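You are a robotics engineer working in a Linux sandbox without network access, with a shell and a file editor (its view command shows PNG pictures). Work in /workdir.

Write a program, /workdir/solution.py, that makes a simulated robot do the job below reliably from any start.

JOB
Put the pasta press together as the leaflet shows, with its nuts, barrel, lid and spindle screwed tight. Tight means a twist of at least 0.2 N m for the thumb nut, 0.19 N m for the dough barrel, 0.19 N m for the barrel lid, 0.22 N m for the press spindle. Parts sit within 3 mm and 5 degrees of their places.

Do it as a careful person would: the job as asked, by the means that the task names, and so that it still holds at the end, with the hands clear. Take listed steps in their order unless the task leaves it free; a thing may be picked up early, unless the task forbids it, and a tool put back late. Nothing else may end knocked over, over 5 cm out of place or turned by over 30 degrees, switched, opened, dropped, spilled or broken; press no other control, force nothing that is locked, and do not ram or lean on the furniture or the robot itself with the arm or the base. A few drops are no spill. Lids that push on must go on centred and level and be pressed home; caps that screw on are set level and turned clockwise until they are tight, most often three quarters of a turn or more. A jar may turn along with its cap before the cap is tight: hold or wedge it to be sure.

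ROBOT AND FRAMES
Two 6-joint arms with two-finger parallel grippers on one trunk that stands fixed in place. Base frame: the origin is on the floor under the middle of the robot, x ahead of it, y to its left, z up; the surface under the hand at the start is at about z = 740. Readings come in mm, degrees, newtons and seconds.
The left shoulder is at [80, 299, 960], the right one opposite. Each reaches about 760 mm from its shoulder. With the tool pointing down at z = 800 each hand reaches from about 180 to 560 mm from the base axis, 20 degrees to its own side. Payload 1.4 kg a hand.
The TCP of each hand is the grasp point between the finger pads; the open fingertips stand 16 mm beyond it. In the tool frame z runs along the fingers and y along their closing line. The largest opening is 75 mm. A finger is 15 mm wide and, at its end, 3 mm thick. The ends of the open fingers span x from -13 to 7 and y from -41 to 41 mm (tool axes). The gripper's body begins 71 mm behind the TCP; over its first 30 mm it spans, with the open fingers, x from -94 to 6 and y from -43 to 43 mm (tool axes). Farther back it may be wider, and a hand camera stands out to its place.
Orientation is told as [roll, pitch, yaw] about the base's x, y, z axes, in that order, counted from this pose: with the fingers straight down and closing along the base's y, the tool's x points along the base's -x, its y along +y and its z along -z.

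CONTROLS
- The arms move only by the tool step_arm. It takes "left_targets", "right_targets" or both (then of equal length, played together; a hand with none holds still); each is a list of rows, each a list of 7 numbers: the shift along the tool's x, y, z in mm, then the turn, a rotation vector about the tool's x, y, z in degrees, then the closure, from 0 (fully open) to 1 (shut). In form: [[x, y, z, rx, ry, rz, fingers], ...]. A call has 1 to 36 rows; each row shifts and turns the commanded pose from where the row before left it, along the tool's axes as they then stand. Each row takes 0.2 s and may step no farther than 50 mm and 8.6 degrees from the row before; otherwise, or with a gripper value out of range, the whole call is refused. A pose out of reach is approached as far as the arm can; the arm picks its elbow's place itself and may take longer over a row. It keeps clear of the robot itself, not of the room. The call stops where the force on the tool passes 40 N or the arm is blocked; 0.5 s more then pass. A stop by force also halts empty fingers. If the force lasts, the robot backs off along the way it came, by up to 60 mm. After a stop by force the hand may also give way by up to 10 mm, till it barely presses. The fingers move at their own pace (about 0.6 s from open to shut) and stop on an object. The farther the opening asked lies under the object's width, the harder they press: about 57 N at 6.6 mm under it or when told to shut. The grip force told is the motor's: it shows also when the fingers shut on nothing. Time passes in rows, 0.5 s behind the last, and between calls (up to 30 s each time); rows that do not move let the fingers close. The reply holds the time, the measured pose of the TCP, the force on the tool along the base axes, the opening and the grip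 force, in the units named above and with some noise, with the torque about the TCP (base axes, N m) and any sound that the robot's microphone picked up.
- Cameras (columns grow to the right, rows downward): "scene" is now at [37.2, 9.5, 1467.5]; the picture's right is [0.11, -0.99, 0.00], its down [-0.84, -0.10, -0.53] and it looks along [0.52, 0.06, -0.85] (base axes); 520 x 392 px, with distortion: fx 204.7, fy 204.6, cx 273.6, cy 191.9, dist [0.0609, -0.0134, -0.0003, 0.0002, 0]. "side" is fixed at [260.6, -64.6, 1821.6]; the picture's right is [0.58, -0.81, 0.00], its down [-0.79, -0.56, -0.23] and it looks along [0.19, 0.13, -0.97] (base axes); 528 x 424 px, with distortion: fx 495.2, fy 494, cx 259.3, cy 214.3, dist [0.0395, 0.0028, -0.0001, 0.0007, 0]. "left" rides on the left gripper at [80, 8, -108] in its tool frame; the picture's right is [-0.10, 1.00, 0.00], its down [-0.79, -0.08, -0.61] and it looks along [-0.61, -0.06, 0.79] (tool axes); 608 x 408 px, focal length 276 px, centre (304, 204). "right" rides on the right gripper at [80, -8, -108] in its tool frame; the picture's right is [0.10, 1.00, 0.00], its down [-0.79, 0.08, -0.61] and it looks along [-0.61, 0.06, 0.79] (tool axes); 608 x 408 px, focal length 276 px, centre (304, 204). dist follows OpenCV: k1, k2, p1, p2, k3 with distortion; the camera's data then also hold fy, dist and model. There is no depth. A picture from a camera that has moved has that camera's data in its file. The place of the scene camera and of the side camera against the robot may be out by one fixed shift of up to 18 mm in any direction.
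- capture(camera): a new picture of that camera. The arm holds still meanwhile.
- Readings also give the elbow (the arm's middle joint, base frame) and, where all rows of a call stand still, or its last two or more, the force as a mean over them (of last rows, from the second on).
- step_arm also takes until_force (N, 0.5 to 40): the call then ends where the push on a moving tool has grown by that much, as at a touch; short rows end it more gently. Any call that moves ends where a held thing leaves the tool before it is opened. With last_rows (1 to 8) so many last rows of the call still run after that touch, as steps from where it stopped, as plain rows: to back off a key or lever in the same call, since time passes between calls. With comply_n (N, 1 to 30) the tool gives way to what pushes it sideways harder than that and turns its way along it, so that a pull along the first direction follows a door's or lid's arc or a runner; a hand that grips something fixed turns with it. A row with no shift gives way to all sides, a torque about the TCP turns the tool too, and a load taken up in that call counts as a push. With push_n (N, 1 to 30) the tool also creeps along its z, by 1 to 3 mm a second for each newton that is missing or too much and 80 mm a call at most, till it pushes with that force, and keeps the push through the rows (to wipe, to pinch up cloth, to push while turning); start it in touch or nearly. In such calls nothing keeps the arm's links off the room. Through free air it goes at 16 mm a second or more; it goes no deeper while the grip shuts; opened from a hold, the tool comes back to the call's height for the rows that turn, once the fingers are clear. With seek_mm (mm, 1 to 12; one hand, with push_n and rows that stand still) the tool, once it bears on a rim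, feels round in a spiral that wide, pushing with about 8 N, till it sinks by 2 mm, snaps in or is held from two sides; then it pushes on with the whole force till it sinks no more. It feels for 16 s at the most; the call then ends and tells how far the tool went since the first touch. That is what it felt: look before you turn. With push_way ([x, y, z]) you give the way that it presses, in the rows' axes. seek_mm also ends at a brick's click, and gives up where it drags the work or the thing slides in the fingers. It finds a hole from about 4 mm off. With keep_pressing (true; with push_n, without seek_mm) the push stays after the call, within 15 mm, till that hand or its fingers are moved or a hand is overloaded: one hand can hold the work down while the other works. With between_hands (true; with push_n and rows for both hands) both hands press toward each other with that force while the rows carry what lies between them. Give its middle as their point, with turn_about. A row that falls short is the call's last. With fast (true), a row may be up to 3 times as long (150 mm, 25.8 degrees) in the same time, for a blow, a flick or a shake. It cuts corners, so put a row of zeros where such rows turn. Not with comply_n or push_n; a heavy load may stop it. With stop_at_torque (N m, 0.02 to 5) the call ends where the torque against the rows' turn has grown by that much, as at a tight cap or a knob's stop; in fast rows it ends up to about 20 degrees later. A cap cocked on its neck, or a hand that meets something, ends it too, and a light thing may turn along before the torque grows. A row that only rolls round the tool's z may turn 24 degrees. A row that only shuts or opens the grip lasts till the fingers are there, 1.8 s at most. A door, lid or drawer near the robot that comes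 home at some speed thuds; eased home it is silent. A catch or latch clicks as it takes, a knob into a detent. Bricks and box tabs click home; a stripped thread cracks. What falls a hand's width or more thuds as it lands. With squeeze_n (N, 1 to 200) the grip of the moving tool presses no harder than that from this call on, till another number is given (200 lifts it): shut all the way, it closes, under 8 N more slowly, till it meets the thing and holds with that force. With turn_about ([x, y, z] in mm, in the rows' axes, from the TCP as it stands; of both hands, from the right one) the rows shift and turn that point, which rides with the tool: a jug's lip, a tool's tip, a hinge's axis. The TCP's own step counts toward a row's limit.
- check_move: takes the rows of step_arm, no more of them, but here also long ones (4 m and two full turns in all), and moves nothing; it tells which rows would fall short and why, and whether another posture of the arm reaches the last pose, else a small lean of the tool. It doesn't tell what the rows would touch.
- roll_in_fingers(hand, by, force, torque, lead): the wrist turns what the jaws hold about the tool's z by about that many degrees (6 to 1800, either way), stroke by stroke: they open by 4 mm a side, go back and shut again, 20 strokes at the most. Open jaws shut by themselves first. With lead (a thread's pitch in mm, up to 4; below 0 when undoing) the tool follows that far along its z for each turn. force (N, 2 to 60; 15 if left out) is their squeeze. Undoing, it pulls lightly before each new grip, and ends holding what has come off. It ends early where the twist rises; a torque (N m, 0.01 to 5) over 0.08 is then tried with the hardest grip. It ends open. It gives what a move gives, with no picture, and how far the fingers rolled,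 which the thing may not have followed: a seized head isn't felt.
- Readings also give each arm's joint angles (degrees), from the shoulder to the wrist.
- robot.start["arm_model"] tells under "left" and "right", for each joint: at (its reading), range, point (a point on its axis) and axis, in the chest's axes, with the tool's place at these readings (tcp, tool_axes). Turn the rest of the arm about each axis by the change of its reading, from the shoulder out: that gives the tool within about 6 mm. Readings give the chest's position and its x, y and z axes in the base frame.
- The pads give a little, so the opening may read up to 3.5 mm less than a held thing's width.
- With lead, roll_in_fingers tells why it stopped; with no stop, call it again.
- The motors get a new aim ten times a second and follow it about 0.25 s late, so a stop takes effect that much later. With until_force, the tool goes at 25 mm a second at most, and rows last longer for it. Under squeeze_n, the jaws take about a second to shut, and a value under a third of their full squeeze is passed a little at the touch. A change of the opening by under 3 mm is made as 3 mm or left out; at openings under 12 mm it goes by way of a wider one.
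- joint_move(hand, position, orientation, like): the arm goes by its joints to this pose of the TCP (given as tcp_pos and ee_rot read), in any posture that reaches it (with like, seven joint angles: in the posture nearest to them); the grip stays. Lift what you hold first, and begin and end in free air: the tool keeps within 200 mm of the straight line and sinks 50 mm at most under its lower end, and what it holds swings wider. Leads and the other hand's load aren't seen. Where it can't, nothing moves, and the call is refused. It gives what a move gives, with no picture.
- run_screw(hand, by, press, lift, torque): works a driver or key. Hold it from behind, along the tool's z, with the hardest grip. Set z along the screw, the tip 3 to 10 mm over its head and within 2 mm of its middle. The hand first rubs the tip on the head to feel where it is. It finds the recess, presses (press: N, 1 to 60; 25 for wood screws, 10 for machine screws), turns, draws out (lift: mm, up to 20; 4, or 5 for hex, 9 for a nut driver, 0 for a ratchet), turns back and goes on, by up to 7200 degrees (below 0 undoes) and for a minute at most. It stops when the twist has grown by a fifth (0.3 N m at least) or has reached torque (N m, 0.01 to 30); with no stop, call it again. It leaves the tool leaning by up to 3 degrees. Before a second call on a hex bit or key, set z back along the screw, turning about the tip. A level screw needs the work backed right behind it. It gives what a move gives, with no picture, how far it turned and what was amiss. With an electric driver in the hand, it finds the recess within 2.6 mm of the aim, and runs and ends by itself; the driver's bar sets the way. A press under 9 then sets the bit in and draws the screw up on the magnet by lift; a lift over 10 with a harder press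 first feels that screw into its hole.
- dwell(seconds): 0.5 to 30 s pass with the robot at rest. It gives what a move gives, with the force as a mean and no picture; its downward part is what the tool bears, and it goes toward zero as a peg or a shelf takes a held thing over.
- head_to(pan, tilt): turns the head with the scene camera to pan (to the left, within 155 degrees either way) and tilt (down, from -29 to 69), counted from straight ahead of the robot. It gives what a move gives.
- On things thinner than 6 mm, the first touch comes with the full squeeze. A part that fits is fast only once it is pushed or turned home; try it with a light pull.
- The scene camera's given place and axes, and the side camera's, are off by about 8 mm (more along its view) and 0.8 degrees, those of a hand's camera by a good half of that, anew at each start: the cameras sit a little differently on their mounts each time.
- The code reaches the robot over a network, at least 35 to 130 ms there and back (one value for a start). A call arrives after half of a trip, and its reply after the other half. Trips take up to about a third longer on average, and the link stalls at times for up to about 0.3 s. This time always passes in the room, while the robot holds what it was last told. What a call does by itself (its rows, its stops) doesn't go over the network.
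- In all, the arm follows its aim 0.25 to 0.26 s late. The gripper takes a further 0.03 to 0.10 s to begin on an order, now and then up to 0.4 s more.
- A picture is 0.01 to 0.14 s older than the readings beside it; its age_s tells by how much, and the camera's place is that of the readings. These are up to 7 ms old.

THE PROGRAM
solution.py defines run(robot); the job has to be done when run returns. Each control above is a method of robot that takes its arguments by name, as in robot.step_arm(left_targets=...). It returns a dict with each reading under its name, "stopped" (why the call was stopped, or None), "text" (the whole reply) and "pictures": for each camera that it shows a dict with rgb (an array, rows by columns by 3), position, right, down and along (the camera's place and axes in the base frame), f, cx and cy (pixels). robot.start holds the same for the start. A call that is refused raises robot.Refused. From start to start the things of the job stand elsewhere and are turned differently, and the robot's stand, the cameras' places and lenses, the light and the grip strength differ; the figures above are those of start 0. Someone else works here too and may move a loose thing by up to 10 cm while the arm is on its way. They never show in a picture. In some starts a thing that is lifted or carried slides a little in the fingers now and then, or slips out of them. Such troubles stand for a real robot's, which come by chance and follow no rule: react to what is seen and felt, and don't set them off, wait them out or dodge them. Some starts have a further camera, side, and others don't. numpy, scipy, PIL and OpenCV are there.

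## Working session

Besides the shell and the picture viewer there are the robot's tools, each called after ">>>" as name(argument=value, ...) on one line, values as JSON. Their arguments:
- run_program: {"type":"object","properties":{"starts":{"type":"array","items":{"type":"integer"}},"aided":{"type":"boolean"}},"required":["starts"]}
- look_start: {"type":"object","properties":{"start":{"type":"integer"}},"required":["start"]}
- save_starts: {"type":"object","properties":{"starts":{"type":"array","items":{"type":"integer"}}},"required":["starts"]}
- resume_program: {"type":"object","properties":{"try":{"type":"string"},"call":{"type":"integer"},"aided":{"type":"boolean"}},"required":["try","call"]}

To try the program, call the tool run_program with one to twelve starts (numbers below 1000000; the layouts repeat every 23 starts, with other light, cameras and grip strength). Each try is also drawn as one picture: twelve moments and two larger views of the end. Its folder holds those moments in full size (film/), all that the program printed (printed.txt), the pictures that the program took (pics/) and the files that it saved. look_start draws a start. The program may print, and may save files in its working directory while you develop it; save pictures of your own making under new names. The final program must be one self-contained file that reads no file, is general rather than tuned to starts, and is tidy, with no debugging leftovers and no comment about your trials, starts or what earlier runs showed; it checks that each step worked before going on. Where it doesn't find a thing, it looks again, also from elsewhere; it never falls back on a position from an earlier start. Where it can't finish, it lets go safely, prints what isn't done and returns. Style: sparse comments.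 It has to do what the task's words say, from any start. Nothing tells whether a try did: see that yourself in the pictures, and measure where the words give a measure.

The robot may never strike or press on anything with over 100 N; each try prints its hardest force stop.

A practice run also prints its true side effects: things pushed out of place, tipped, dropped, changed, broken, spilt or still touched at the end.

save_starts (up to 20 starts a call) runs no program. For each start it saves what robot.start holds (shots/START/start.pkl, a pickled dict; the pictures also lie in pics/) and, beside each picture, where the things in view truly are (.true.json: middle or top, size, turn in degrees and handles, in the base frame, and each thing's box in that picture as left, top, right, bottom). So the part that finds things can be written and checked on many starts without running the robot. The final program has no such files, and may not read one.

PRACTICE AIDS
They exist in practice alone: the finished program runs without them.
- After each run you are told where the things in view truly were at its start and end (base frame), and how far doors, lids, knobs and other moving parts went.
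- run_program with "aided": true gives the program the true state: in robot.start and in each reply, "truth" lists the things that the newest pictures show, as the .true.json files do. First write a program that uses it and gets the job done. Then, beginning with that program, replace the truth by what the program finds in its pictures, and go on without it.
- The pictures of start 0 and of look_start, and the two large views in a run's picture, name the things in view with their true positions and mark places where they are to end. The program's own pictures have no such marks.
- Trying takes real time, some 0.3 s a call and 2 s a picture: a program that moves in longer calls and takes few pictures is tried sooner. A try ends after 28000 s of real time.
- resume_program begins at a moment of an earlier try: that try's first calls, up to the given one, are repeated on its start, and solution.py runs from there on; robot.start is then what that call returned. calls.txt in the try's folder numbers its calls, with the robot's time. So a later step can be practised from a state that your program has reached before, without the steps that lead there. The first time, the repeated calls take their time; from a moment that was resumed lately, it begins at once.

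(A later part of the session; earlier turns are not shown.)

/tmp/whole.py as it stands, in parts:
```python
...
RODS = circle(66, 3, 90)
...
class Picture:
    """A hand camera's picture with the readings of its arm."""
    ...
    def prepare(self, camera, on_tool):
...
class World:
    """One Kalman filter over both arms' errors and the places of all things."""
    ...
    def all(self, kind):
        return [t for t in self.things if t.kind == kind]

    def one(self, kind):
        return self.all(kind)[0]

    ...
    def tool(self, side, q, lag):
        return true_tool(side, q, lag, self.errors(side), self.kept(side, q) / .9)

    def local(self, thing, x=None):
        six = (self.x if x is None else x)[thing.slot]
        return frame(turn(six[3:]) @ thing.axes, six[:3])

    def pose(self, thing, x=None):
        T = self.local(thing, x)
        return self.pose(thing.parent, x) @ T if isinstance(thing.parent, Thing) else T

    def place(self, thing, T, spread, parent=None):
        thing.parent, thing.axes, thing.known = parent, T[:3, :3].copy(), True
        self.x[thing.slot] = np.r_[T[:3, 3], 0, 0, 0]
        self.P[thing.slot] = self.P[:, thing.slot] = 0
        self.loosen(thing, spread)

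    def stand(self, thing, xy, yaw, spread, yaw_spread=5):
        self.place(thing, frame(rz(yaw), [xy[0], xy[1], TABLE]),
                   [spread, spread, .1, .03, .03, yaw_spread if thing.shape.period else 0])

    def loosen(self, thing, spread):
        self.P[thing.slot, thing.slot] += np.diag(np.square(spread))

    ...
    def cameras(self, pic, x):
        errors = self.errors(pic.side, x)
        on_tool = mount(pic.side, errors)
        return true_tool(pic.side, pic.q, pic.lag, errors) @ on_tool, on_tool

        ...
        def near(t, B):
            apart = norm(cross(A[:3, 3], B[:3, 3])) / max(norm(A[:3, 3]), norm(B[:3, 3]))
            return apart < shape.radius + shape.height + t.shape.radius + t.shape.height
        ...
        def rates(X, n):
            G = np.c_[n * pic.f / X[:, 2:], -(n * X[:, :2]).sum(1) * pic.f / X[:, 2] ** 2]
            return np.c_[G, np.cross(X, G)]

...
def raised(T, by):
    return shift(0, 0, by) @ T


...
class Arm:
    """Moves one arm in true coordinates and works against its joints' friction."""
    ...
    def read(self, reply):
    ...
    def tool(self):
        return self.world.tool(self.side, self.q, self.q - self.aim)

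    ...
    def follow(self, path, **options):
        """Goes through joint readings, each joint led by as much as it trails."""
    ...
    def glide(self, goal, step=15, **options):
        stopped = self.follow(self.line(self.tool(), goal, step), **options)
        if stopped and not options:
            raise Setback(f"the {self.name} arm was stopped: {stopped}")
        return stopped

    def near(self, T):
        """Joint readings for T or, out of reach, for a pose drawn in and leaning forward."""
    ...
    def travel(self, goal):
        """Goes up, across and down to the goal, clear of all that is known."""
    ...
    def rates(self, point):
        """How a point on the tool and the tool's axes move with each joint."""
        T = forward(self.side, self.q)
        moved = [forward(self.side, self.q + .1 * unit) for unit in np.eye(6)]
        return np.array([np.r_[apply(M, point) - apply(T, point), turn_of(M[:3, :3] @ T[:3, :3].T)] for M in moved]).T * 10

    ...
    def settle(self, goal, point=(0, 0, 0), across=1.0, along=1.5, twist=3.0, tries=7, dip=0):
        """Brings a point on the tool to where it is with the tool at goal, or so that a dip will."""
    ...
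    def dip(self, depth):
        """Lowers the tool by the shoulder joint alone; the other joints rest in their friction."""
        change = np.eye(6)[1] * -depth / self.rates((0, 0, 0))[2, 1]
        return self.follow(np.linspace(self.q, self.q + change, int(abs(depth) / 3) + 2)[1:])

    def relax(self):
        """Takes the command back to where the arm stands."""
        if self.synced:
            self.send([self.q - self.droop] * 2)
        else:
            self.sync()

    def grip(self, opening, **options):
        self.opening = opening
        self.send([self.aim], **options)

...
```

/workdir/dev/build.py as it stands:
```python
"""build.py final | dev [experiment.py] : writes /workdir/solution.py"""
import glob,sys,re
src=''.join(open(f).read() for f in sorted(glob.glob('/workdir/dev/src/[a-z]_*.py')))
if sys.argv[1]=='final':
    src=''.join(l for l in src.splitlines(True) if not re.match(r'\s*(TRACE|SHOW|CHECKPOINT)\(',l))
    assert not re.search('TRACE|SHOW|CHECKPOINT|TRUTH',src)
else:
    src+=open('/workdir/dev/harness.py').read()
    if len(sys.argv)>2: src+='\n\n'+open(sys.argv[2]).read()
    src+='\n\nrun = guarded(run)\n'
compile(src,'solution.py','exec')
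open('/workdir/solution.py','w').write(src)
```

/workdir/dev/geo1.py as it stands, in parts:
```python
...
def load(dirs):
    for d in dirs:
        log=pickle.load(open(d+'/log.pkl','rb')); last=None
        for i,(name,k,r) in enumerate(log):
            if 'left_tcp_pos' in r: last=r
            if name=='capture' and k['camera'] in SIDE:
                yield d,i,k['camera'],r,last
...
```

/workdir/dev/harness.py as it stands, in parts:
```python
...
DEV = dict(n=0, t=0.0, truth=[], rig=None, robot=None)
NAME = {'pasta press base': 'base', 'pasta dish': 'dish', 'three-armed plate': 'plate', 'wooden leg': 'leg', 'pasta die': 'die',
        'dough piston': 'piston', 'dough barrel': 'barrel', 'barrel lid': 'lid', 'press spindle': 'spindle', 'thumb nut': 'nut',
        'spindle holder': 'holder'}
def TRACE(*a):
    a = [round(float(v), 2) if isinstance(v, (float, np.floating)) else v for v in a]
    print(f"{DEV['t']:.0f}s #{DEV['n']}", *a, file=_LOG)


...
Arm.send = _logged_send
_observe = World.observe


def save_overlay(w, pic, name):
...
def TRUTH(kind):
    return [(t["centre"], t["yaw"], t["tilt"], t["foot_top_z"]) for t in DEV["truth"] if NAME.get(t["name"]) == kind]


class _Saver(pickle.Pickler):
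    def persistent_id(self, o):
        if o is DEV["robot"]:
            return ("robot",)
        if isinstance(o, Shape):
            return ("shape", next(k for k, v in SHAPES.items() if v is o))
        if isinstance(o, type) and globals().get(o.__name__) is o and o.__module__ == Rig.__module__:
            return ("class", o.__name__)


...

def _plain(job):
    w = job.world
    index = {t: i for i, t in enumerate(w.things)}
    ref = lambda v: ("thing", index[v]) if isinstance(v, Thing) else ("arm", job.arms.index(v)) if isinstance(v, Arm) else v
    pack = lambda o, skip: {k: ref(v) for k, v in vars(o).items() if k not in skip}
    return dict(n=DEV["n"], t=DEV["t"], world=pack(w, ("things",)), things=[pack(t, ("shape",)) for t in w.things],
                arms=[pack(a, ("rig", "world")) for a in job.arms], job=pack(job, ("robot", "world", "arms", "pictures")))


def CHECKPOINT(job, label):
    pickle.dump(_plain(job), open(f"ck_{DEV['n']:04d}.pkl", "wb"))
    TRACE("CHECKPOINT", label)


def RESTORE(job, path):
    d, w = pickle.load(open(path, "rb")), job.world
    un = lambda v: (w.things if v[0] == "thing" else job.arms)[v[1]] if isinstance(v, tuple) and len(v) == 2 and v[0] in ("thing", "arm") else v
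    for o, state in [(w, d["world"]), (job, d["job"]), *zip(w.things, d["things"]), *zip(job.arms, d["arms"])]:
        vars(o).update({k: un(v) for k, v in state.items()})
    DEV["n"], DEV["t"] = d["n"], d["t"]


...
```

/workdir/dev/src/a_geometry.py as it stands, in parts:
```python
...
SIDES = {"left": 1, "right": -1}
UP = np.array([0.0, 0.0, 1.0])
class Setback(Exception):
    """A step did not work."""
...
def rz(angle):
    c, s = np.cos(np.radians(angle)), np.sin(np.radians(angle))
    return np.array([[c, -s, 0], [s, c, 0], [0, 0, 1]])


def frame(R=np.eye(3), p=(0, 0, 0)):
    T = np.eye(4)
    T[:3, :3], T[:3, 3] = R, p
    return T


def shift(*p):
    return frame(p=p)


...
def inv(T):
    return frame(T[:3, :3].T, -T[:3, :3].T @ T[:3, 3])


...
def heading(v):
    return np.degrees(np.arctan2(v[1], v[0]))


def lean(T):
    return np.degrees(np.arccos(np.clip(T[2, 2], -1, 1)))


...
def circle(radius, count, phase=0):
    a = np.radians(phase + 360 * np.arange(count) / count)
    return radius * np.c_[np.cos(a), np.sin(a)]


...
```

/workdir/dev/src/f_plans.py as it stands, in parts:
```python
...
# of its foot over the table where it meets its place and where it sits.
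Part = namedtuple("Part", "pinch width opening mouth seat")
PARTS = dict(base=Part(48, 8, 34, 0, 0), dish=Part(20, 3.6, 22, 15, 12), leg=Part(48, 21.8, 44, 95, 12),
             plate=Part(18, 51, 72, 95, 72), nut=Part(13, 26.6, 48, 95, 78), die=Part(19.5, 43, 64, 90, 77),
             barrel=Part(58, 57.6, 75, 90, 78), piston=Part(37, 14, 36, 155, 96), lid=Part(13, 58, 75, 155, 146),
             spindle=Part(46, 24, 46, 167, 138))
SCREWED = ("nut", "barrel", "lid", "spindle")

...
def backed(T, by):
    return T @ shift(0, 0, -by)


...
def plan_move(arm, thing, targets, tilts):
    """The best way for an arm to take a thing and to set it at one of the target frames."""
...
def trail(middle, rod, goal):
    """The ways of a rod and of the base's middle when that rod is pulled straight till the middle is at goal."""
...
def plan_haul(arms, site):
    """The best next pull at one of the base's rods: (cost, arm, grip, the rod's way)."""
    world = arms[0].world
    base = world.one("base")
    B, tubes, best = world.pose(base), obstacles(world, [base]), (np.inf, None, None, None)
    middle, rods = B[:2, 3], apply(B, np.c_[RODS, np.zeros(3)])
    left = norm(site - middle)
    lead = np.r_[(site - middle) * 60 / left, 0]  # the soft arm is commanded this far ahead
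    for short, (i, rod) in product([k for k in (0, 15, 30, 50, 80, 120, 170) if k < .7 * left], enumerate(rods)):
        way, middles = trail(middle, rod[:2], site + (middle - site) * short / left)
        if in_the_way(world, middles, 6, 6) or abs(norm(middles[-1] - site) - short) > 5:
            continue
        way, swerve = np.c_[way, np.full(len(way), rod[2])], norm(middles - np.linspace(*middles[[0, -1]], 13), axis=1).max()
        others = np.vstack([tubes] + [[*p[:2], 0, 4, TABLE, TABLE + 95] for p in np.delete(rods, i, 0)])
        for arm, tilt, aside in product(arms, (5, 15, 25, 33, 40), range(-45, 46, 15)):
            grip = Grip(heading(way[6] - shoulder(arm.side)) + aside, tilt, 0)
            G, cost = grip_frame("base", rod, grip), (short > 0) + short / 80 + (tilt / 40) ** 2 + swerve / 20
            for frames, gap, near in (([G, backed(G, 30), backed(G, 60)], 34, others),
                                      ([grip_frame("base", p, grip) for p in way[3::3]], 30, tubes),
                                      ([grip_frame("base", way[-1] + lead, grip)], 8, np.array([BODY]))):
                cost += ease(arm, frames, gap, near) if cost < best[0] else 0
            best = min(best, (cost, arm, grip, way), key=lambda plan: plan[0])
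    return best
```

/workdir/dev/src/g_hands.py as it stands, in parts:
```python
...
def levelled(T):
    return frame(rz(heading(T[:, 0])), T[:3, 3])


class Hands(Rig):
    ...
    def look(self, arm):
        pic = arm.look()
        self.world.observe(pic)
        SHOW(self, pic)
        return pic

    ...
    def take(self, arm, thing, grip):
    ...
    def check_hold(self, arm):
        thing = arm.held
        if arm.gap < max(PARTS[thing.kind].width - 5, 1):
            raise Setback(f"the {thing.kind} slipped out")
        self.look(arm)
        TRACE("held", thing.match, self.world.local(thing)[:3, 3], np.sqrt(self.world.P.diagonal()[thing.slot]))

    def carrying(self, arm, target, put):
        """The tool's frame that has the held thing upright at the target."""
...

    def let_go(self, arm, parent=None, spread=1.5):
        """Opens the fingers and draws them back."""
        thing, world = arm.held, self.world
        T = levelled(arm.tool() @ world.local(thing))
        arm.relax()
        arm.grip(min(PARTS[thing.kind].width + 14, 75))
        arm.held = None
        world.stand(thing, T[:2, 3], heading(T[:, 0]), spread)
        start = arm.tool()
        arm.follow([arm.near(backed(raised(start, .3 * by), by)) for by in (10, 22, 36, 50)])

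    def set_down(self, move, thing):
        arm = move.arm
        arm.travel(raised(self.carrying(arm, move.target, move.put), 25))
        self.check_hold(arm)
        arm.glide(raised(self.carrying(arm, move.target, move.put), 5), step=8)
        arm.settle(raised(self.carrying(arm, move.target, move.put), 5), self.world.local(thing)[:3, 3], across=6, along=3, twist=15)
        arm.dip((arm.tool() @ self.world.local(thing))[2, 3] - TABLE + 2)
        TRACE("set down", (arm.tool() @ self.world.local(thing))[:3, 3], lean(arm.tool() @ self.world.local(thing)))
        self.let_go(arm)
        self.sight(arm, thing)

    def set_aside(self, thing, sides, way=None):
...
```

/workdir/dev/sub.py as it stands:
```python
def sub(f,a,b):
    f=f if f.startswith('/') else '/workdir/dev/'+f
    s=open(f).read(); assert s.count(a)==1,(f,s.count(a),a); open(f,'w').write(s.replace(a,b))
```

>>> run_program(starts=[5,12], aided=true)

```text
start 5: the program ran to its end; ended at 165 s after 109 calls; force stops 0; side effects: none; picture: runs/014_start5/film.png
truly, at the start (base frame, mm): pasta press base middle [520.0, -18.0, 787.0], turned -89.0 degrees; pasta dish middle [522.0, 347.0, 753.0], turned 10.0 degrees; three-armed plate middle [646.0, -216.0, 749.0], turned -86.0 degrees; wooden leg middle [345.0, -135.0, 770.0], turned -58.0 degrees; wooden leg middle [495.0, -211.0, 770.0], turned -118.0 degrees; wooden leg middle [537.0, -143.0, 770.0], turned -24.0 degrees; pasta die middle [408.0, 126.0, 749.0], turned 35.0 degrees; dough piston middle [658.0, 56.0, 761.0], turned 170.0 degrees; dough barrel middle [528.0, 226.0, 778.0], turned -5.0 degrees; barrel lid middle [661.0, 302.0, 751.0], turned 166.0 degrees; press spindle middle [388.0, -368.0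, 767.0], turned 114.0 degrees; thumb nut middle [421.0, -464.0, 747.0], turned -34.0 degrees; thumb nut middle [380.0, -206.0, 747.0], turned -32.0 degrees; thumb nut middle [439.0, -169.0, 747.0], turned 22.0 degrees; spindle holder middle [525.0, -365.0, 755.0], turned -90.0 degrees; small reamer cone middle [565.0, -545.0, 760.0], turned -90.0 degrees
truly, at the end (base frame, mm): pasta press base middle [300.0, -16.0, 787.0], turned 20.0 degrees; pasta dish middle [522.0, 347.0, 753.0], turned 10.0 degrees; three-armed plate middle [646.0, -216.0, 749.0], turned -86.0 degrees; wooden leg middle [340.0, -141.0, 770.0], turned -58.0 degrees; wooden leg middle [495.0, -211.0, 770.0], turned -118.0 degrees; wooden leg middle [537.0, -143.0, 770.0], turned -24.0 degrees; pasta die middle [408.0, 126.0, 749.0], turned 35.0 degrees; dough piston middle [658.0, 56.0, 761.0], turned 170.0 degrees; dough barrel middle [528.0, 226.0, 778.0], turned -5.0 degrees; barrel lid middle [661.0, 302.0, 751.0], turned 166.0 degrees; press spindle middle [388.0, -368.0, 767.0], turned 114.0 degrees; thumb nut middle [421.0, -464.0, 747.0], turned -34.0 degrees; thumb nut middle [380.0, -206.0, 747.0], turned -32.0 degrees; thumb nut middle [439.0, -169.0, 747.0], turned 22.0 degrees; spindle holder middle [525.0, -365.0, 755.0], turned -90.0 degrees; fine juice sieve middle [500.0, -685.0, 753.0], turned -90.0 degrees

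start 12: the program ran to its end; ended at 189 s after 131 calls; force stops 0; side effects: none; picture: runs/014_start12/film.png
truly, at the start (base frame, mm): pasta press base middle [407.0, 25.0, 787.0], turned 178.0 degrees; pasta dish middle [540.0, 246.0, 753.0], turned 117.0 degrees; three-armed plate middle [568.0, -215.0, 749.0], turned -159.0 degrees; wooden leg middle [442.0, -464.0, 770.0], turned -123.0 degrees; wooden leg middle [661.0, 90.0, 770.0], turned -102.0 degrees; wooden leg middle [637.0, -78.0, 770.0], turned -91.0 degrees; pasta die middle [476.0, 363.0, 749.0], turned -56.0 degrees; dough piston middle [581.0, 52.0, 761.0], turned 100.0 degrees; dough barrel middle [407.0, 208.0, 778.0], turned -10.0 degrees; barrel lid middle [674.0, 223.0, 751.0], turned 41.0 degrees; press spindle middle [415.0, -373.0, 767.0], turned -170.0 degrees; thumb nut middle [449.0, -223.0, 747.0], turned -92.0 degrees; thumb nut middle [441.0, -289.0, 747.0], turned -128.0 degrees; thumb nut middle [608.0, -354.0, 747.0], turned 142.0 degrees; spindle holder middle [525.0, -365.0, 755.0], turned -90.0 degrees; small reamer cone middle [565.0, -545.0, 760.0], turned -90.0 degrees
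truly, at the end (base frame, mm): pasta press base middle [295.0, -16.0, 787.0], turned -122.0 degrees; pasta dish middle [540.0, 246.0, 753.0], turned 117.0 degrees; three-armed plate middle [568.0, -215.0, 749.0], turned -159.0 degrees; wooden leg middle [442.0, -464.0, 770.0], turned -123.0 degrees; wooden leg middle [661.0, 90.0, 770.0], turned -102.0 degrees; wooden leg middle [637.0, -78.0, 770.0], turned -91.0 degrees; pasta die middle [476.0, 363.0, 749.0], turned -56.0 degrees; dough piston middle [581.0, 52.0, 761.0], turned 100.0 degrees; dough barrel middle [407.0, 208.0, 778.0], turned -10.0 degrees; barrel lid middle [674.0, 223.0, 751.0], turned 41.0 degrees; press spindle middle [415.0, -373.0, 767.0], turned -170.0 degrees; thumb nut middle [449.0, -223.0, 747.0], turned -92.0 degrees; thumb nut middle [441.0, -289.0, 747.0], turned -128.0 degrees; thumb nut middle [608.0, -354.0, 747.0], turned 142.0 degrees; spindle holder middle [525.0, -365.0, 755.0], turned -90.0 degrees; fine juice sieve middle [500.0, -685.0, 753.0], turned -90.0 degrees
```

```bash
cd /workdir; grep -h -v -e settle -e look runs/014_start*/out.txt | cut -c1-220
```

```text
54s #44 CHECKPOINT survey
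54s #44 missing []
54s #44 site [290. -20.] []
54s #44 haul 1.75 left Grip(yaw=-35.55418851864803, tilt=15, wall=0) [470.45  51.3  740.56] [356.22  43.63 740.56]
104s #64 hauled [352.84  50.2  793.1 ] [353.96  45.25 795.06] [-5.21 -0.41  1.64 -1.23 12.   -3.35] [15.6 10.2  4.8]
108s #68 base now 0.42 [332.68 -15.27] 97.4
108s #69 CHECKPOINT bring_base
108s #69 haul 0.24 right Grip(yaw=68.08341980646443, tilt=5, wall=0) [360.25  47.29 740.09] [280.03  45.24 740.09]
135s #87 hauled [283.12  58.04 796.13] [279.43  43.75 794.98] [ 0.91 -0.08  3.22 12.   -0.4   1.71] [10.7 11.9  0.6]
139s #91 base now 0.57 [299.33  -0.63] 131.32
139s #92 CHECKPOINT bring_base
139s #92 haul 0.05 left Grip(yaw=-77.30998607391233, tilt=5, wall=0) [248.2  -42.9  740.04] [245.03 -68.31 740.04]
168s #108 hauled [242.05 -50.14 794.59] [244.68 -66.74 794.93] [ -3.2   -0.02  -4.17 -12.     7.17  -2.2 ] [ 1.9 19.1  1.4]
172s #112 base now 0.51 [297.42  -4.56] 129.89
172s #113 CHECKPOINT bring_base
172s #113 haul 0.04 left Grip(yaw=-49.49231483548672, tilt=5, wall=0) [359.79 -28.83 740.03] [345.3  -56.03 740.03]
185s #126 hauled [351.5  -54.65 795.53] [344.25 -54.81 794.92] [-1.99  0.57 -0.84  1.17  1.38 -2.76] [4.7 3.7 0.2]
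189s #130 base now 0.45 [298.3  -20.43] 117.63
189s #131 CHECKPOINT bring_base
189s #131 base [299.21 -20.93] [([295.0, -16.0, 787.0], -122.0, 0, [740.0, 835.0])]
189s #131 END cpu 29
58s #44 CHECKPOINT survey
58s #44 missing []
58s #44 site [290. -20.] []
58s #44 haul 2.4 left Grip(yaw=-51.256543620293165, tilt=33, wall=0) [585.81 -17.82 740.33] [384.49  -5.79 740.33]
133s #80 hauled [383.31   4.7  794.17] [381.58  -2.16 793.65] [-5.37  0.36  2.16  5.06  7.92 -0.32] [16.1  6.   1.8]
138s #84 base now 0.4 [350.94 -48.44] 80.89
138s #85 CHECKPOINT bring_base
138s #85 haul 0.48 left Grip(yaw=-75.22305212241403, tilt=5, wall=0) [394.84   0.75 740.07] [275.68  44.43 740.07]
161s #104 hauled [275.76  43.84 794.74] [275.27  45.98 794.95] [-3.65 -1.09  0.91 -4.69 10.22 -2.56] [14.   3.8  1.8]
165s #108 base now 0.55 [300.29 -16.98] 140.14
165s #109 CHECKPOINT bring_base
165s #109 base [298.68 -16.43] [([300.0, -16.0, 787.0], 20.0, 0, [740.0, 835.0])]
165s #109 END cpu 30
```

```bash
cd /workdir/dev; python - <<'EOF'
from sub import sub
sub('src/f_plans.py','''        way, middles = trail(middle, rod[:2], site + (middle - site) * short / left)
''','''        if (rod[:2] - middle) @ (site - middle) < 15 * left and left - short > 70:
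            continue
        way, middles = trail(middle, rod[:2], site + (middle - site) * short / left)
''')
sub('src/g_hands.py','''    def let_go(self, arm, parent=None, spread=1.5):
        """Opens the fingers and draws them back."""
        thing, world = arm.held, self.world
        T = levelled(arm.tool() @ world.local(thing))
        arm.relax()
        arm.grip(min(PARTS[thing.kind].width + 14, 75))
        arm.held = None
        world.stand(thing, T[:2, 3], heading(T[:, 0]), spread)
        start = arm.tool()
        arm.follow([arm.near(backed(raised(start, .3 * by), by)) for by in (10, 22, 36, 50)])
''','''    def let_go(self, arm, extra=16):
        """Opens the fingers; returns the thing's last frame."""
        thing = arm.held
        T = arm.tool() @ self.world.local(thing)
        arm.relax()
        arm.grip(min(PARTS[thing.kind].width + extra, 75))
        arm.held = None
        self.world.stand(thing, T[:2, 3], heading(T[:, 0]), 1.5)
        return T

    def withdraw(self, arm, by=50):
        start = arm.tool()
        arm.follow([arm.near(backed(raised(start, .3 * k), k)) for k in np.linspace(0, by, int(by / 12) + 1)[1:]])
''')
sub('src/g_hands.py','''        self.let_go(arm)
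''','''        self.let_go(arm)
        self.withdraw(arm)
''')
sub('src/g_hands.py','''        start = arm.tool()
        arm.follow([arm.near(backed(raised(start, .3 * by), by)) for by in (10, 22, 36, 50, 65)])
''','''        self.withdraw(arm, 65)
''')
EOF
cat > src/h_job.py <<'EOF'


# ---------------------------------------------------------------- the job

class Job(Hands):
    def seat(self, kind, rod):
        """The frame of a part that is in its place."""
        world = self.world
        T = world.pose(world.one("base")) @ shift(*(RODS[rod] if kind in ("leg", "nut") else (0, 0)), PARTS[kind].seat)
        under = dict(die="plate", barrel="plate", piston="barrel", lid="barrel", spindle="lid").get(kind)
        if under:
            T[:2, 3] = world.pose(world.one(under))[:2, 3]
        return T

    def plan(self, thing, rod, tilts):
        return min((plan_move(arm, thing, [self.seat(thing.kind, rod)], tilts) for arm in self.arms), key=lambda m: m.cost)

    def over(self, move, rod, height):
        """The tool's frame that has the held part's foot at a height over the mouth of its place."""
        part = PARTS[move.arm.held.kind]
        return self.carrying(move.arm, raised(self.seat(move.arm.held.kind, rod), part.mouth - part.seat + height), move.put)

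    def foot(self, arm, rod):
        """Where the held part's foot is, seen from the mouth of its place."""
        kind = arm.held.kind
        return (arm.tool() @ self.world.local(arm.held))[:3, 3] - self.seat(kind, rod)[:3, 3] - UP * (PARTS[kind].mouth - PARTS[kind].seat)

    def fix(self, thing, rod, yaw):
        base = self.world.one("base")
        T = inv(self.world.pose(base)) @ frame(rz(yaw), self.seat(thing.kind, rod)[:3, 3])
        self.world.place(thing, T, [.4, .4, .5, .2, .2, 3 * (thing.shape.period > 0)], base)
EOF
cat > exp/x3.py <<'EOF'
def run(robot):
    job = Job(robot)
    RESTORE(job, "/workdir/runs/014_start5/ck_0109.pkl")
    w = job.world
    leg = min(w.all("leg"), key=lambda t: w.pose(t)[0, 3])
    w.loosen(leg, [4, 4, 0, 0, 0, 0])
    rod = 0
    move = job.plan(leg, rod, (10,))
    arm = move.arm
    TRACE(move.cost, arm.name, move.take, move.put, move.target[:3, 3])
    job.take(arm, leg, move.take)
    arm.travel(job.over(move, rod, 20))
    job.check_hold(arm)
    CHECKPOINT(job, "over")
    for way, off in [(1, 0), (1, 1), (1, 2), (1, 3), (1, 4), (1, -2), (0, 1), (0, 2), (0, 3), (0, -1), (0, -2), (0, -3)]:
        d = arm.tool()[:3, way] * [1, 1, 0]
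        d = d / norm(d) * off
        goal = lambda: shift(*d) @ job.over(move, rod, 4)
        arm.glide(goal(), step=8)
        job.look(arm)
        arm.settle(goal(), w.local(leg)[:3, 3], across=.6, along=2.5, twist=10, dip=4)
        job.look(arm)
        before = job.foot(arm, rod)
        J = arm.rates(w.local(leg)[:3, 3])
        touch = before - J[:3, 1] * before[2] / J[2, 1]
        arm.dip(before[2] + 9)
        after = job.foot(arm, rod)
        R = rz(move.put.yaw).T
        TRACE("PECK", way, off, "touch", R @ touch, "after", R @ after, "lag", arm.aim - arm.q, "F", arm.force, "lean", lean(arm.tool() @ w.local(leg)))
        save_overlay(w, (p := arm.look(), p.prepare(*w.cameras(p, w.x)))[0], f"{DEV['n']:04d}")
        TRACE("   truth", TRUTH("leg")[0], TRUTH("base"))
        arm.glide(job.over(move, rod, 14), step=8)
EOF
python build.py dev exp/x3.py
```

```text
(no output)
```

>>> resume_program(try="014_start5", call=109, aided=true)

```text
start 5: the program ran to its end; ended at 299 s after 130 calls; force stops 0; side effects: pp leg0 is still touched; picture: runs/015_start5/film.png
truly, at the start (base frame, mm): pasta press base middle [520.0, -18.0, 787.0], turned -89.0 degrees; pasta dish middle [522.0, 347.0, 753.0], turned 10.0 degrees; three-armed plate middle [646.0, -216.0, 749.0], turned -86.0 degrees; wooden leg middle [345.0, -135.0, 770.0], turned -58.0 degrees; wooden leg middle [495.0, -211.0, 770.0], turned -118.0 degrees; wooden leg middle [537.0, -143.0, 770.0], turned -24.0 degrees; pasta die middle [408.0, 126.0, 749.0], turned 35.0 degrees; dough piston middle [658.0, 56.0, 761.0], turned 170.0 degrees; dough barrel middle [528.0, 226.0, 778.0], turned -5.0 degrees; barrel lid middle [661.0, 302.0, 751.0], turned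 166.0 degrees; press spindle middle [388.0, -368.0, 767.0], turned 114.0 degrees; thumb nut middle [421.0, -464.0, 747.0], turned -34.0 degrees; thumb nut middle [380.0, -206.0, 747.0], turned -32.0 degrees; thumb nut middle [439.0, -169.0, 747.0], turned 22.0 degrees; spindle holder middle [525.0, -365.0, 755.0], turned -90.0 degrees; small reamer cone middle [565.0, -545.0, 760.0], turned -90.0 degrees
truly, at the end (base frame, mm): pasta press base middle [300.0, -16.0, 787.0], turned 20.0 degrees; pasta dish middle [522.0, 347.0, 753.0], turned 10.0 degrees; three-armed plate middle [646.0, -216.0, 749.0], turned -86.0 degrees; wooden leg middle [256.0, -69.0, 877.0], turned -51.0 degrees; wooden leg middle [495.0, -211.0, 770.0], turned -118.0 degrees; wooden leg middle [537.0, -143.0, 770.0], turned -24.0 degrees; pasta die middle [408.0, 126.0, 749.0], turned 35.0 degrees; dough piston middle [658.0, 56.0, 761.0], turned 170.0 degrees; dough barrel middle [528.0, 226.0, 778.0], turned -5.0 degrees; barrel lid middle [661.0, 302.0, 751.0], turned 166.0 degrees; press spindle middle [388.0, -368.0, 767.0], turned 114.0 degrees; thumb nut middle [421.0, -464.0, 747.0], turned -34.0 degrees; thumb nut middle [380.0, -206.0, 747.0], turned -32.0 degrees; thumb nut middle [439.0, -169.0, 747.0], turned 22.0 degrees; spindle holder middle [525.0, -365.0, 755.0], turned -90.0 degrees
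```

```bash
cd /workdir; ls runs | tail -2; grep -h -v -e settle -e look runs/015*/out.txt | cut -c1-220
```

```text
014_start5
015_start5
165s #109 0.0 right Grip(yaw=30.211751173168746, tilt=10, wall=0) Grip(yaw=37.815560406339635, tilt=10, wall=0) [256.58 -67.26 752.05]
182s #116 take leg pinch at [-2.12 -0.06  6.63] lean [-0.15 -0.18  0.39]
183s #117 gap 21.1 58.6
185s #119 held 0.81 [ 6.2   0.21 54.03] [0.21 0.12 0.38 0.34 0.31 1.48]
187s #121 held 0.78 [ 6.17  0.14 53.93] [0.17 0.1  0.33 0.3  0.24 1.48]
187s #121 CHECKPOINT over
194s #127 PECK 1 0 touch [-1.65 -0.03  0.  ] after [-0.49 -0.87 -8.79] lag [ 0.04  1.12  0.11  0.78 -0.11  0.01] F [-1.9 -2.3  1.4] lean 1.51
194s #128    truth ([257.0, -67.0, 855.0], -49.0, 2, [825.0, 886.0]) [([300.0, -16.0, 787.0], 20.0, 0, [740.0, 835.0])]
201s #135 PECK 1 1 touch [-2.22  0.46  0.  ] after [-0.52 -0.28 -8.54] lag [-0.01  1.14  0.17  0.8  -0.22 -0.04] F [-1.  -2.   1.7] lean 1.7
201s #136    truth ([257.0, -67.0, 856.0], -50.0, 2, [825.0, 886.0]) [([300.0, -16.0, 787.0], 20.0, 0, [740.0, 835.0])]
209s #144 PECK 1 2 touch [-1.61  1.58  0.  ] after [-0.78 -0.77 -9.68] lag [ 0.08  1.09 -0.06  0.9  -0.36  0.04] F [-2.3 -3.1  1.2] lean 1.63
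209s #145    truth ([257.0, -67.0, 855.0], -50.0, 2, [824.0, 885.0]) [([300.0, -16.0, 787.0], 20.0, 0, [740.0, 835.0])]
218s #153 PECK 1 3 touch [-1.5   2.02  0.  ] after [-0.71 -1.08 -8.56] lag [ 0.15  1.22  0.05  0.67 -0.43  0.01] F [-2.  -2.3  0.3] lean 2.26
218s #154    truth ([257.0, -66.0, 856.0], -51.0, 3, [825.0, 886.0]) [([300.0, -16.0, 787.0], 20.0, 0, [740.0, 835.0])]
227s #163 PECK 1 4 touch [-1.69  3.1   0.  ] after [-1.61  2.76  0.75] lag [ 0.01  2.59  0.56 -0.58 -0.05 -0.02] F [-4.6 -4.9  7.7] lean 1.06
227s #164    truth ([255.0, -65.0, 865.0], -51.0, 2, [835.0, 895.0]) [([300.0, -16.0, 787.0], 20.0, 0, [740.0, 835.0])]
238s #174 PECK 1 -2 touch [-1.3  -1.78  0.  ] after [-0.47 -0.85 -8.63] lag [-0.04  1.3  -0.05  0.92  0.11  0.02] F [-2.4  0.   1.7] lean 1.57
238s #175    truth ([258.0, -67.0, 855.0], -50.0, 2, [825.0, 886.0]) [([300.0, -16.0, 787.0], 20.0, 0, [740.0, 835.0])]
247s #184 PECK 0 1 touch [-2.83 -0.56  0.  ] after [-0.77 -1.43 -9.59] lag [ 0.06  1.08 -0.02  1.14 -0.12  0.03] F [-3.4 -2.1  1.3] lean 1.76
247s #185    truth ([258.0, -67.0, 855.0], -50.0, 2, [824.0, 885.0]) [([300.0, -16.0, 787.0], 20.0, 0, [740.0, 835.0])]
256s #193 PECK 0 2 touch [-3.96  0.47  0.  ] after [-3.97  1.44  0.8 ] lag [-0.23  2.86  0.31 -0.33 -0.17 -0.06] F [-3.8 -4.7  8.3] lean 0.95
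256s #194    truth ([255.0, -68.0, 865.0], -50.0, 1, [835.0, 895.0]) [([300.0, -16.0, 787.0], 20.0, 0, [740.0, 835.0])]
266s #204 PECK 0 3 touch [-5.27  0.31  0.  ] after [-5.08 -0.03  0.56] lag [-0.07  2.72  0.4  -0.41 -0.18 -0.  ] F [-4.6 -5.1  7.3] lean 0.73
266s #205    truth ([254.0, -70.0, 865.0], -50.0, 1, [835.0, 895.0]) [([300.0, -16.0, 787.0], 20.0, 0, [740.0, 835.0])]
275s #213 PECK 0 -1 touch [-1.14 -0.07  0.  ] after [-0.95 -1.01 -8.  ] lag [0.09 1.31 0.06 0.59 0.01 0.06] F [-0.6 -1.4  1.3] lean 1.79
275s #214    truth ([258.0, -67.0, 856.0], -50.0, 2, [826.0, 887.0]) [([300.0, -16.0, 787.0], 20.0, 0, [740.0, 835.0])]
287s #226 PECK 0 -2 touch [-0.54 -1.22 -0.  ] after [-0.67 -0.71 -8.72] lag [-0.01  1.11  0.14  0.57  0.08 -0.05] F [-2.3 -1.7  1. ] lean 1.96
287s #227    truth ([258.0, -67.0, 855.0], -50.0, 3, [825.0, 886.0]) [([300.0, -16.0, 787.0], 20.0, 0, [740.0, 835.0])]
298s #237 PECK 0 -3 touch [ 1.45 -1.08  0.  ] after [-0.39 -1.55 -8.96] lag [0.09 1.15 0.02 0.35 0.14 0.05] F [-2.  -1.6  2.2] lean 2.11
298s #238    truth ([258.0, -67.0, 855.0], -50.0, 3, [825.0, 886.0]) [([300.0, -16.0, 787.0], 20.0, 0, [740.0, 835.0])]
299s #239 END cpu 5
```

```bash
cd /workdir/dev; cat >> src/h_job.py <<'EOF'

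    def enter(self, move, rod):
        """Lowers the held part into the mouth of its place; if it lands on the rim, tries round about."""
        arm, thing = move.arm, move.arm.held
        part = PARTS[thing.kind]
        arm.travel(self.over(move, rod, 22))
        self.world.loosen(self.world.one("base"), [.5, .5, 0, 0, 0, .3])
        self.check_hold(arm)
        for offset in [(0, 0), (0, 0), *circle(2.5, 6)]:
            arm.glide(self.over(move, rod, 6), step=8)
            for _ in range(2):
                self.check_hold(arm)
                arm.settle(shift(*offset, 0) @ self.over(move, rod, 0), self.world.local(thing)[:3, 3], across=.9,
                           along=2.5, twist=.7 if thing.kind == "plate" else 12, dip=5)
            before = self.foot(arm, rod)
            arm.dip(before[2] + 8)
            TRACE("peck", thing.kind, before, self.foot(arm, rod), "lean", lean(arm.tool() @ self.world.local(thing)), arm.aim - arm.q)
            if self.foot(arm, rod)[2] < -part.entry:
                return
        raise Setback(f"the {thing.kind} does not go in")

    def slide_home(self, move, rod):
        arm, thing = move.arm, move.arm.held
        part = PARTS[thing.kind]
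        while (depth := -self.foot(arm, rod)[2]) < part.guided - 3:
            arm.glide(self.over(move, rod, -min(depth + 20, part.guided)), step=7)
            TRACE("slide", self.foot(arm, rod), arm.aim - arm.q)
            if -self.foot(arm, rod)[2] < depth + 2:
                break
        if part.guided == part.mouth - part.seat:
            arm.dip(self.foot(arm, rod)[2] + part.guided + 3)
            TRACE("home", self.foot(arm, rod), arm.aim - arm.q)

    def put_in(self, thing, rod):
        move = self.plan(thing, rod, (0, 10, 20, 30, 40))
        TRACE("PUT IN", thing.kind, rod, move.cost, move.arm.name, move.take, move.put)
        if move.cost == np.inf:
            raise Setback(f"no way for the {thing.kind}")
        arm = move.arm
        self.take(arm, thing, move.take)
        self.enter(move, rod)
        self.slide_home(move, rod)
        T = self.let_go(arm)
        self.fix(thing, rod, heading(T[:, 0]))
        self.withdraw(arm)
        self.look(arm)
        TRACE("FITTED", thing.kind, thing.match, self.world.local(thing)[:3, 3], lean(self.world.local(thing)))
        TRACE("   truth", TRUTH(thing.kind), TRUTH("base"))
        thing.fitted = True
EOF
python - <<'EOF'
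from sub import sub
s=open('src/f_plans.py').read(); i=s.index('Part = namedtuple'); j=s.index('SCREWED =')
open('src/f_plans.py','w').write(s[:i]+'''Part = namedtuple("Part", "pinch width opening mouth seat entry guided")
PARTS = dict(base=Part(48, 8, 34, 0, 0, 0, 0), dish=Part(20, 3.6, 22, 15, 12, 1, 3), leg=Part(48, 21.8, 44, 95, 12, 3.5, 83),
             plate=Part(18, 51, 72, 95, 72, 3.5, 23), nut=Part(13, 26.6, 48, 95, 78, 1.5, 0),
             die=Part(19.5, 43, 64, 90, 77, 3.5, 8), barrel=Part(58, 57.6, 75, 90, 78, 1.5, 0),
             piston=Part(37, 14, 36, 155, 96, 3.5, 38), lid=Part(13, 58, 75, 155, 146, 1.5, 0),
             spindle=Part(46, 24, 46, 167, 138, 1.5, 0))
'''+s[j:])
sub('harness.py','''    return [(t["centre"], t["yaw"], t["tilt"], t["foot_top_z"]) for t in DEV["truth"] if NAME.get(t["name"]) == kind]''','''    return " ".join(f"({t['centre'][0]:.0f},{t['centre'][1]:.0f} z{t['foot_top_z'][0] - 740:.0f}-{t['foot_top_z'][1] - 740:.0f} yaw{t['yaw']:.0f} tilt{t['tilt']})"
                    for t in DEV["truth"] if NAME.get(t["name"]) == kind and (kind == "base" or t["foot_top_z"][0] > 741))''')
EOF
cat > exp/x4.py <<'EOF'
def run(robot):
    job = Job(robot)
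    RESTORE(job, "/workdir/runs/014_start5/ck_0109.pkl")
    w = job.world
    for leg in w.all("leg"): w.loosen(leg, [4, 4, 0, 0, 0, 0])
    job.put_in(w.one("dish"), 0)
    CHECKPOINT(job, "dish")
    for rod, leg in enumerate(w.all("leg")):
        job.put_in(leg, rod)
        CHECKPOINT(job, "leg")
    job.put_in(w.one("plate"), 0)
    CHECKPOINT(job, "plate")
EOF
python build.py dev exp/x4.py
```

```text
(no output)
```

>>> resume_program(try="014_start5", call=109, aided=true)

```text
start 5: the program ran to its end; ended at 280 s after 109 calls; force stops 0; side effects: pp dish is still touched; picture: runs/016_start5/film.png
truly, at the start (base frame, mm): pasta press base middle [520.0, -18.0, 787.0], turned -89.0 degrees; pasta dish middle [522.0, 347.0, 753.0], turned 10.0 degrees; three-armed plate middle [646.0, -216.0, 749.0], turned -86.0 degrees; wooden leg middle [345.0, -135.0, 770.0], turned -58.0 degrees; wooden leg middle [495.0, -211.0, 770.0], turned -118.0 degrees; wooden leg middle [537.0, -143.0, 770.0], turned -24.0 degrees; pasta die middle [408.0, 126.0, 749.0], turned 35.0 degrees; dough piston middle [658.0, 56.0, 761.0], turned 170.0 degrees; dough barrel middle [528.0, 226.0, 778.0], turned -5.0 degrees; barrel lid middle [661.0, 302.0, 751.0], turned 166.0 degrees; press spindle middle [388.0, -368.0, 767.0], turned 114.0 degrees; thumb nut middle [421.0, -464.0, 747.0], turned -34.0 degrees; thumb nut middle [380.0, -206.0, 747.0], turned -32.0 degrees; thumb nut middle [439.0, -169.0, 747.0], turned 22.0 degrees; spindle holder middle [525.0, -365.0, 755.0], turned -90.0 degrees; small reamer cone middle [565.0, -545.0, 760.0], turned -90.0 degrees
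truly, at the end (base frame, mm): pasta press base middle [300.0, -16.0, 787.0], turned 20.0 degrees; pasta dish middle [303.0, -22.0, 771.0], turned -34.0 degrees; three-armed plate middle [646.0, -216.0, 749.0], turned -86.0 degrees; wooden leg middle [340.0, -141.0, 770.0], turned -58.0 degrees; wooden leg middle [495.0, -211.0, 770.0], turned -118.0 degrees; wooden leg middle [537.0, -143.0, 770.0], turned -24.0 degrees; pasta die middle [408.0, 126.0, 749.0], turned 35.0 degrees; dough piston middle [658.0, 56.0, 761.0], turned 170.0 degrees; dough barrel middle [528.0, 226.0, 778.0], turned -5.0 degrees; barrel lid middle [661.0, 302.0, 751.0], turned 166.0 degrees; press spindle middle [388.0, -368.0, 767.0], turned 114.0 degrees; thumb nut middle [421.0, -464.0, 747.0], turned -34.0 degrees; thumb nut middle [380.0, -206.0, 747.0], turned -32.0 degrees; thumb nut middle [439.0, -169.0, 747.0], turned 22.0 degrees; spindle holder middle [525.0, -365.0, 755.0], turned -90.0 degrees; fine juice sieve middle [500.0, -685.0, 753.0], turned -90.0 degrees
CRASH ^^^^^^^^^
  File "solution.py", line 1415, in enter
    raise Setback(f"the {thing.kind} does not go in")
<run_path>.Setback: the dish does not go in
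```

```bash
cd /workdir; grep -h -v -e settle -e look -e held -e " gap" runs/016*/out.txt | cut -c1-200
```

```text
165s #109 PUT IN dish 0 0.51 left Grip(yaw=17.903300070262404, tilt=0, wall=-1) Grip(yaw=-28.97308468716399, tilt=0, wall=-1)
183s #123 take dish pinch at [ -0.44 -44.97  16.58] lean [ 0.06  0.39 -0.05]
196s #134 peck dish [ 1.99 -1.46  4.56] [ 1.63 -1.61  2.16] lean 0.69 [ 0.02  2.56 -0.    0.23 -0.08  0.03]
209s #147 peck dish [ 1.91 -1.76  4.77] [-1.24  1.07  0.15] lean 0.16 [ 0.    2.29 -0.09 -0.23 -0.02  0.02]
224s #162 peck dish [ 4.3  -1.34  4.7 ] [ 4.06 -1.13  2.82] lean 0.93 [-0.12  2.72 -0.21  0.36 -0.28  0.  ]
240s #177 peck dish [3.28 1.25 4.94] [-0.15  3.52 -0.19] lean 0.37 [-0.    2.27 -0.17 -0.06 -0.12  0.02]
248s #186 peck dish [0.67 1.09 4.15] [-1.43  2.6  -0.5 ] lean 0.6 [-0.01  2.16 -0.07  0.1  -0.1  -0.09]
262s #200 peck dish [-0.88 -1.62  4.29] [-1.96  1.36 -0.88] lean 0.11 [-0.11  2.13 -0.03 -0.    0.06  0.  ]
271s #209 peck dish [ 0.28 -3.36  4.92] [-0.35 -3.67  3.22] lean 0.51 [-0.02  2.74 -0.09  0.23 -0.17  0.09]
280s #218 peck dish [ 3.22 -3.37  5.29] [ 1.7  -3.2   2.31] lean 0.93 [-0.07  2.53 -0.05  0.17 -0.37 -0.04]
Traceback (most recent call last):
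  File "solution.py", line 1567, in run
    body(robot)
    ~~~~^^^^^^^
  File "solution.py", line 1581, in run
    job.put_in(w.one("dish"), 0)
    ~~~~~~~~~~^^^^^^^^^^^^^^^^^^
  File "solution.py", line 1436, in put_in
    self.enter(move, rod)
    ~~~~~~~~~~^^^^^^^^^^^
  File "solution.py", line 1415, in enter
    raise Setback(f"the {thing.kind} does not go in")
<run_path>.Setback: the dish does not go in
280s #218 END cpu 3
```

```bash
cd /workdir; grep -e look -e held runs/016*/out.txt | head -12 | cut -c1-200; ls runs/016*/ov | head -12 | tr '\n' ' '; cat dev/mont.py; cd runs/016*/ov; python /workdir/dev/mont.py /tmp/a.png 2 0.65 $(ls | sed -n '3p;4p;5p;7p')
```

```text
172s #111 look dish:0.89 barrel:0.92 lid:0.99
173s #113 look dish:0.86 barrel:0.82 lid:1.00
182s #122 look dish:0.92 lid:0.98
186s #126 look dish*:0.70 barrel:0.85 lid:0.97
186s #126 held 0.7 [ -1.69 -40.84  36.09] [0.21 0.28 0.38 0.3  0.36 1.47]
191s #128 look base:0.63 dish*:0.68 leg:0.98 nut:0.93 die:0.90
191s #128 held 0.68 [ -1.68 -40.63  36.09] [0.19 0.26 0.36 0.23 0.32 1.41]
192s #130 look base:0.68 dish*:0.71 leg:0.99 nut:0.93 die:0.89
192s #130 held 0.71 [ -1.64 -40.51  36.04] [0.18 0.25 0.34 0.2  0.3  1.39]
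194s #133 look base:0.69 dish*:0.70 leg:0.92 nut:0.80 die:0.91
194s #133 held 0.7 [ -1.6  -40.4   35.97] [0.17 0.24 0.33 0.18 0.29 1.38]
197s #136 look base:0.69 dish*:0.63 leg:0.99 nut:0.75 die:0.90
0111.jpg 0113.jpg 0122.jpg 0126.jpg 0128.jpg 0130.jpg 0133.jpg 0136.jpg 0144.jpg 0149.jpg 0157.jpg 0164.jpg import sys
from PIL import Image, ImageDraw
def mont(files,out,cols=2,scale=1.0,crop=None):
    ims=[Image.open(f).convert('RGB') for f in files]
    if crop: ims=[i.crop(crop) for i in ims]
    ims=[i.resize((int(i.width*scale),int(i.height*scale)),Image.LANCZOS) for i in ims]
    w=max(i.width for i in ims);h=max(i.height for i in ims)
    W=Image.new('RGB',(w*cols,h*((len(ims)+cols-1)//cols)))
    for k,i in enumerate(ims):
        ImageDraw.Draw(i).text((3,3),files[k].split('/')[-1],fill=(0,255,0))
        W.paste(i,((k%cols)*w,(k//cols)*h))
    W.save(out)
if __name__=='__main__':
    mont(sys.argv[4:],sys.argv[1],int(sys.argv[2]),float(sys.argv[3]))
```

View /tmp/a.png

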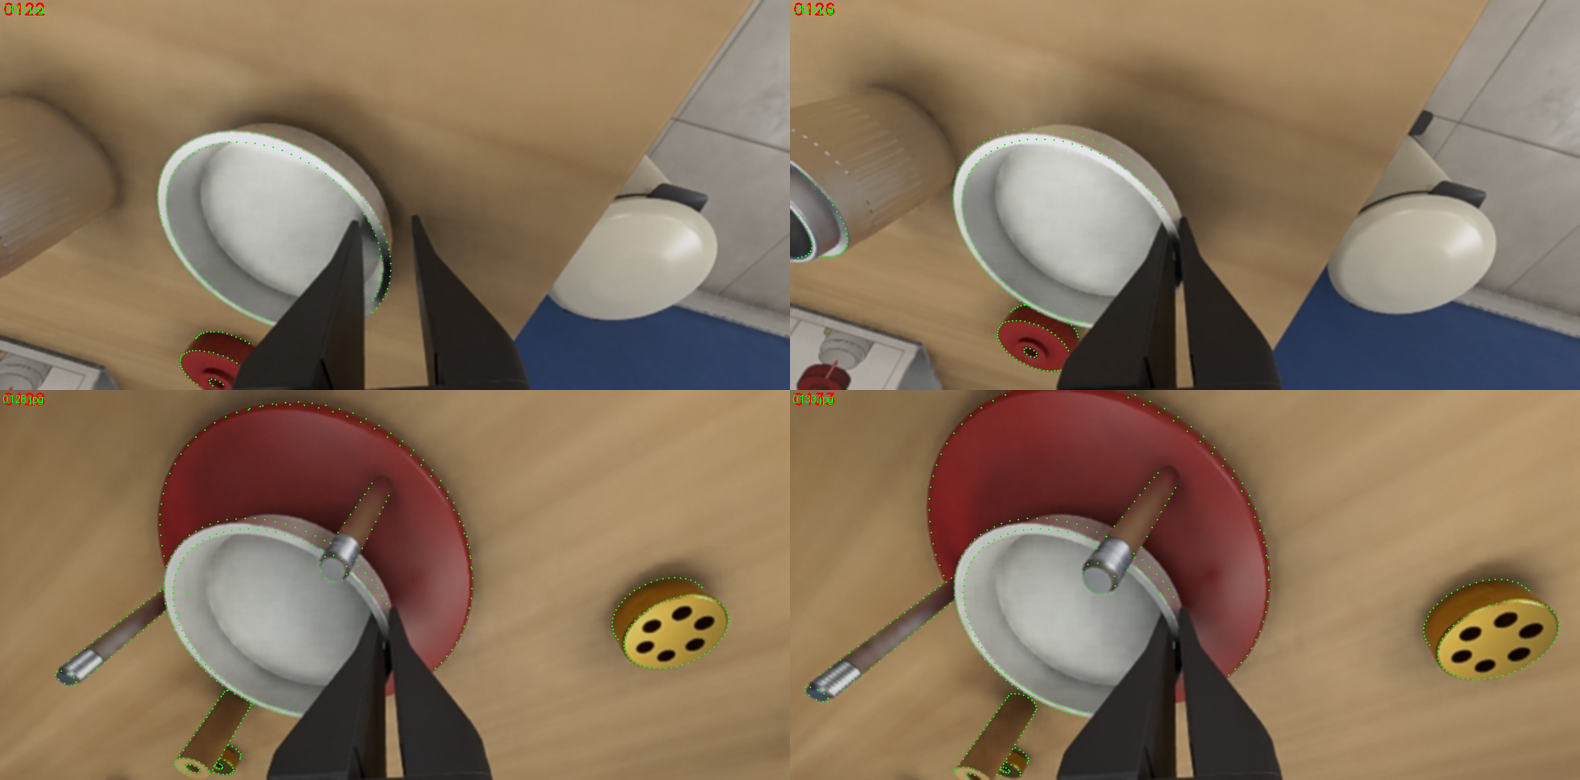

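```bash
cd /workdir/dev; python - <<'EOF'
from sub import sub
sub('harness.py','''_observe = World.observe
''','''_look = Arm.look
os.makedirs("st", exist_ok=True)


def _saved_look(self):
    pic = _look(self)
    if getattr(self.rig, "free", None) is not None:
        d = _plain(self.rig, ("free",))
        d["world"]["P"] = np.float32(d["world"]["P"])
        pickle.dump(dict(d, pic=(pic.side, pic.q, pic.lag, pic.gap, pic.f), truth=DEV["truth"]), open(f"st/{DEV['n']:04d}.pkl", "wb"))
    return pic


Arm.look = _saved_look
''')
s=open('harness.py').read(); i=s.index('class _Saver'); j=s.index('def _plain'); open('harness.py','w').write(s[:i]+s[j:])
sub('harness.py','def _plain(job):','def _plain(job, skip=()):')
sub('harness.py','''("robot", "world", "arms", "pictures")''','''("robot", "world", "arms", "pictures") + skip''')
EOF
cat >> lib.py <<'EOF'
class FakeRobot: pass
def restore(path):
    d=pickle.load(open(path,'rb')); job=Job.__new__(Job); job.world=w=World(); job.arms=[Arm(job,n) for n in SIDES]
    un=lambda v:(w.things if v[0]=="thing" else job.arms)[v[1]] if isinstance(v,tuple) and len(v)==2 and v[0] in("thing","arm") else v
    for o,state in [(w,d["world"]),(job,d["job"]),*zip(w.things,d["things"]),*zip(job.arms,d["arms"])]: vars(o).update({k:un(v) for k,v in state.items()})
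    w.P=np.float64(w.P); return job,d
def replay(run,n):
    """the job as it stood before picture n was used, and that picture"""
    run=glob.glob(f'/workdir/runs/{run}*')[0]; job,d=restore(f'{run}/st/{n:04d}.pkl'); side,q,lag,gap,f=d['pic']
    name='left' if side>0 else 'right'
    files=sorted(glob.glob(f'{run}/pics/*_{name}.png'),key=lambda f:int(f.split('/')[-1].split('_')[0]))
    first=min(int(f[-8:-4]) for f in glob.glob(f'{run}/st/*.pkl'))
    file=[f for f in files if int(f.split('/')[-1].split('_')[0])==n][0]
    pic=Picture(dict(rgb=cv2.imread(file)[:,:,::-1],f=f,cx=304,cy=204),side,q,lag,gap); job.truth=d['truth']
    return job,pic
def SHOW(*a): pass
def CHECKPOINT(*a): pass
EOF
ls ../runs/016_start5/pics | head -20 | tr '\n' ' '; tail -3 ../runs/016_start5/calls.txt; head -3 ../runs/016_start5/calls.txt
```

```text
131_left.json 131_left.png 133_left.json 133_left.png 135_left.json 135_left.png 145_left.json 145_left.png 150_left.json 150_left.png 152_left.json 152_left.png 154_left.json 154_left.png 158_left.json 158_left.png 161_left.json 161_left.png 170_left.json 170_left.png 216 276.9 s capture
217 278.0 s step_arm
218 279.9 s step_arm
1 0.8 s joint_move
2 3.8 s step_arm
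3 4.6 s joint_move
```

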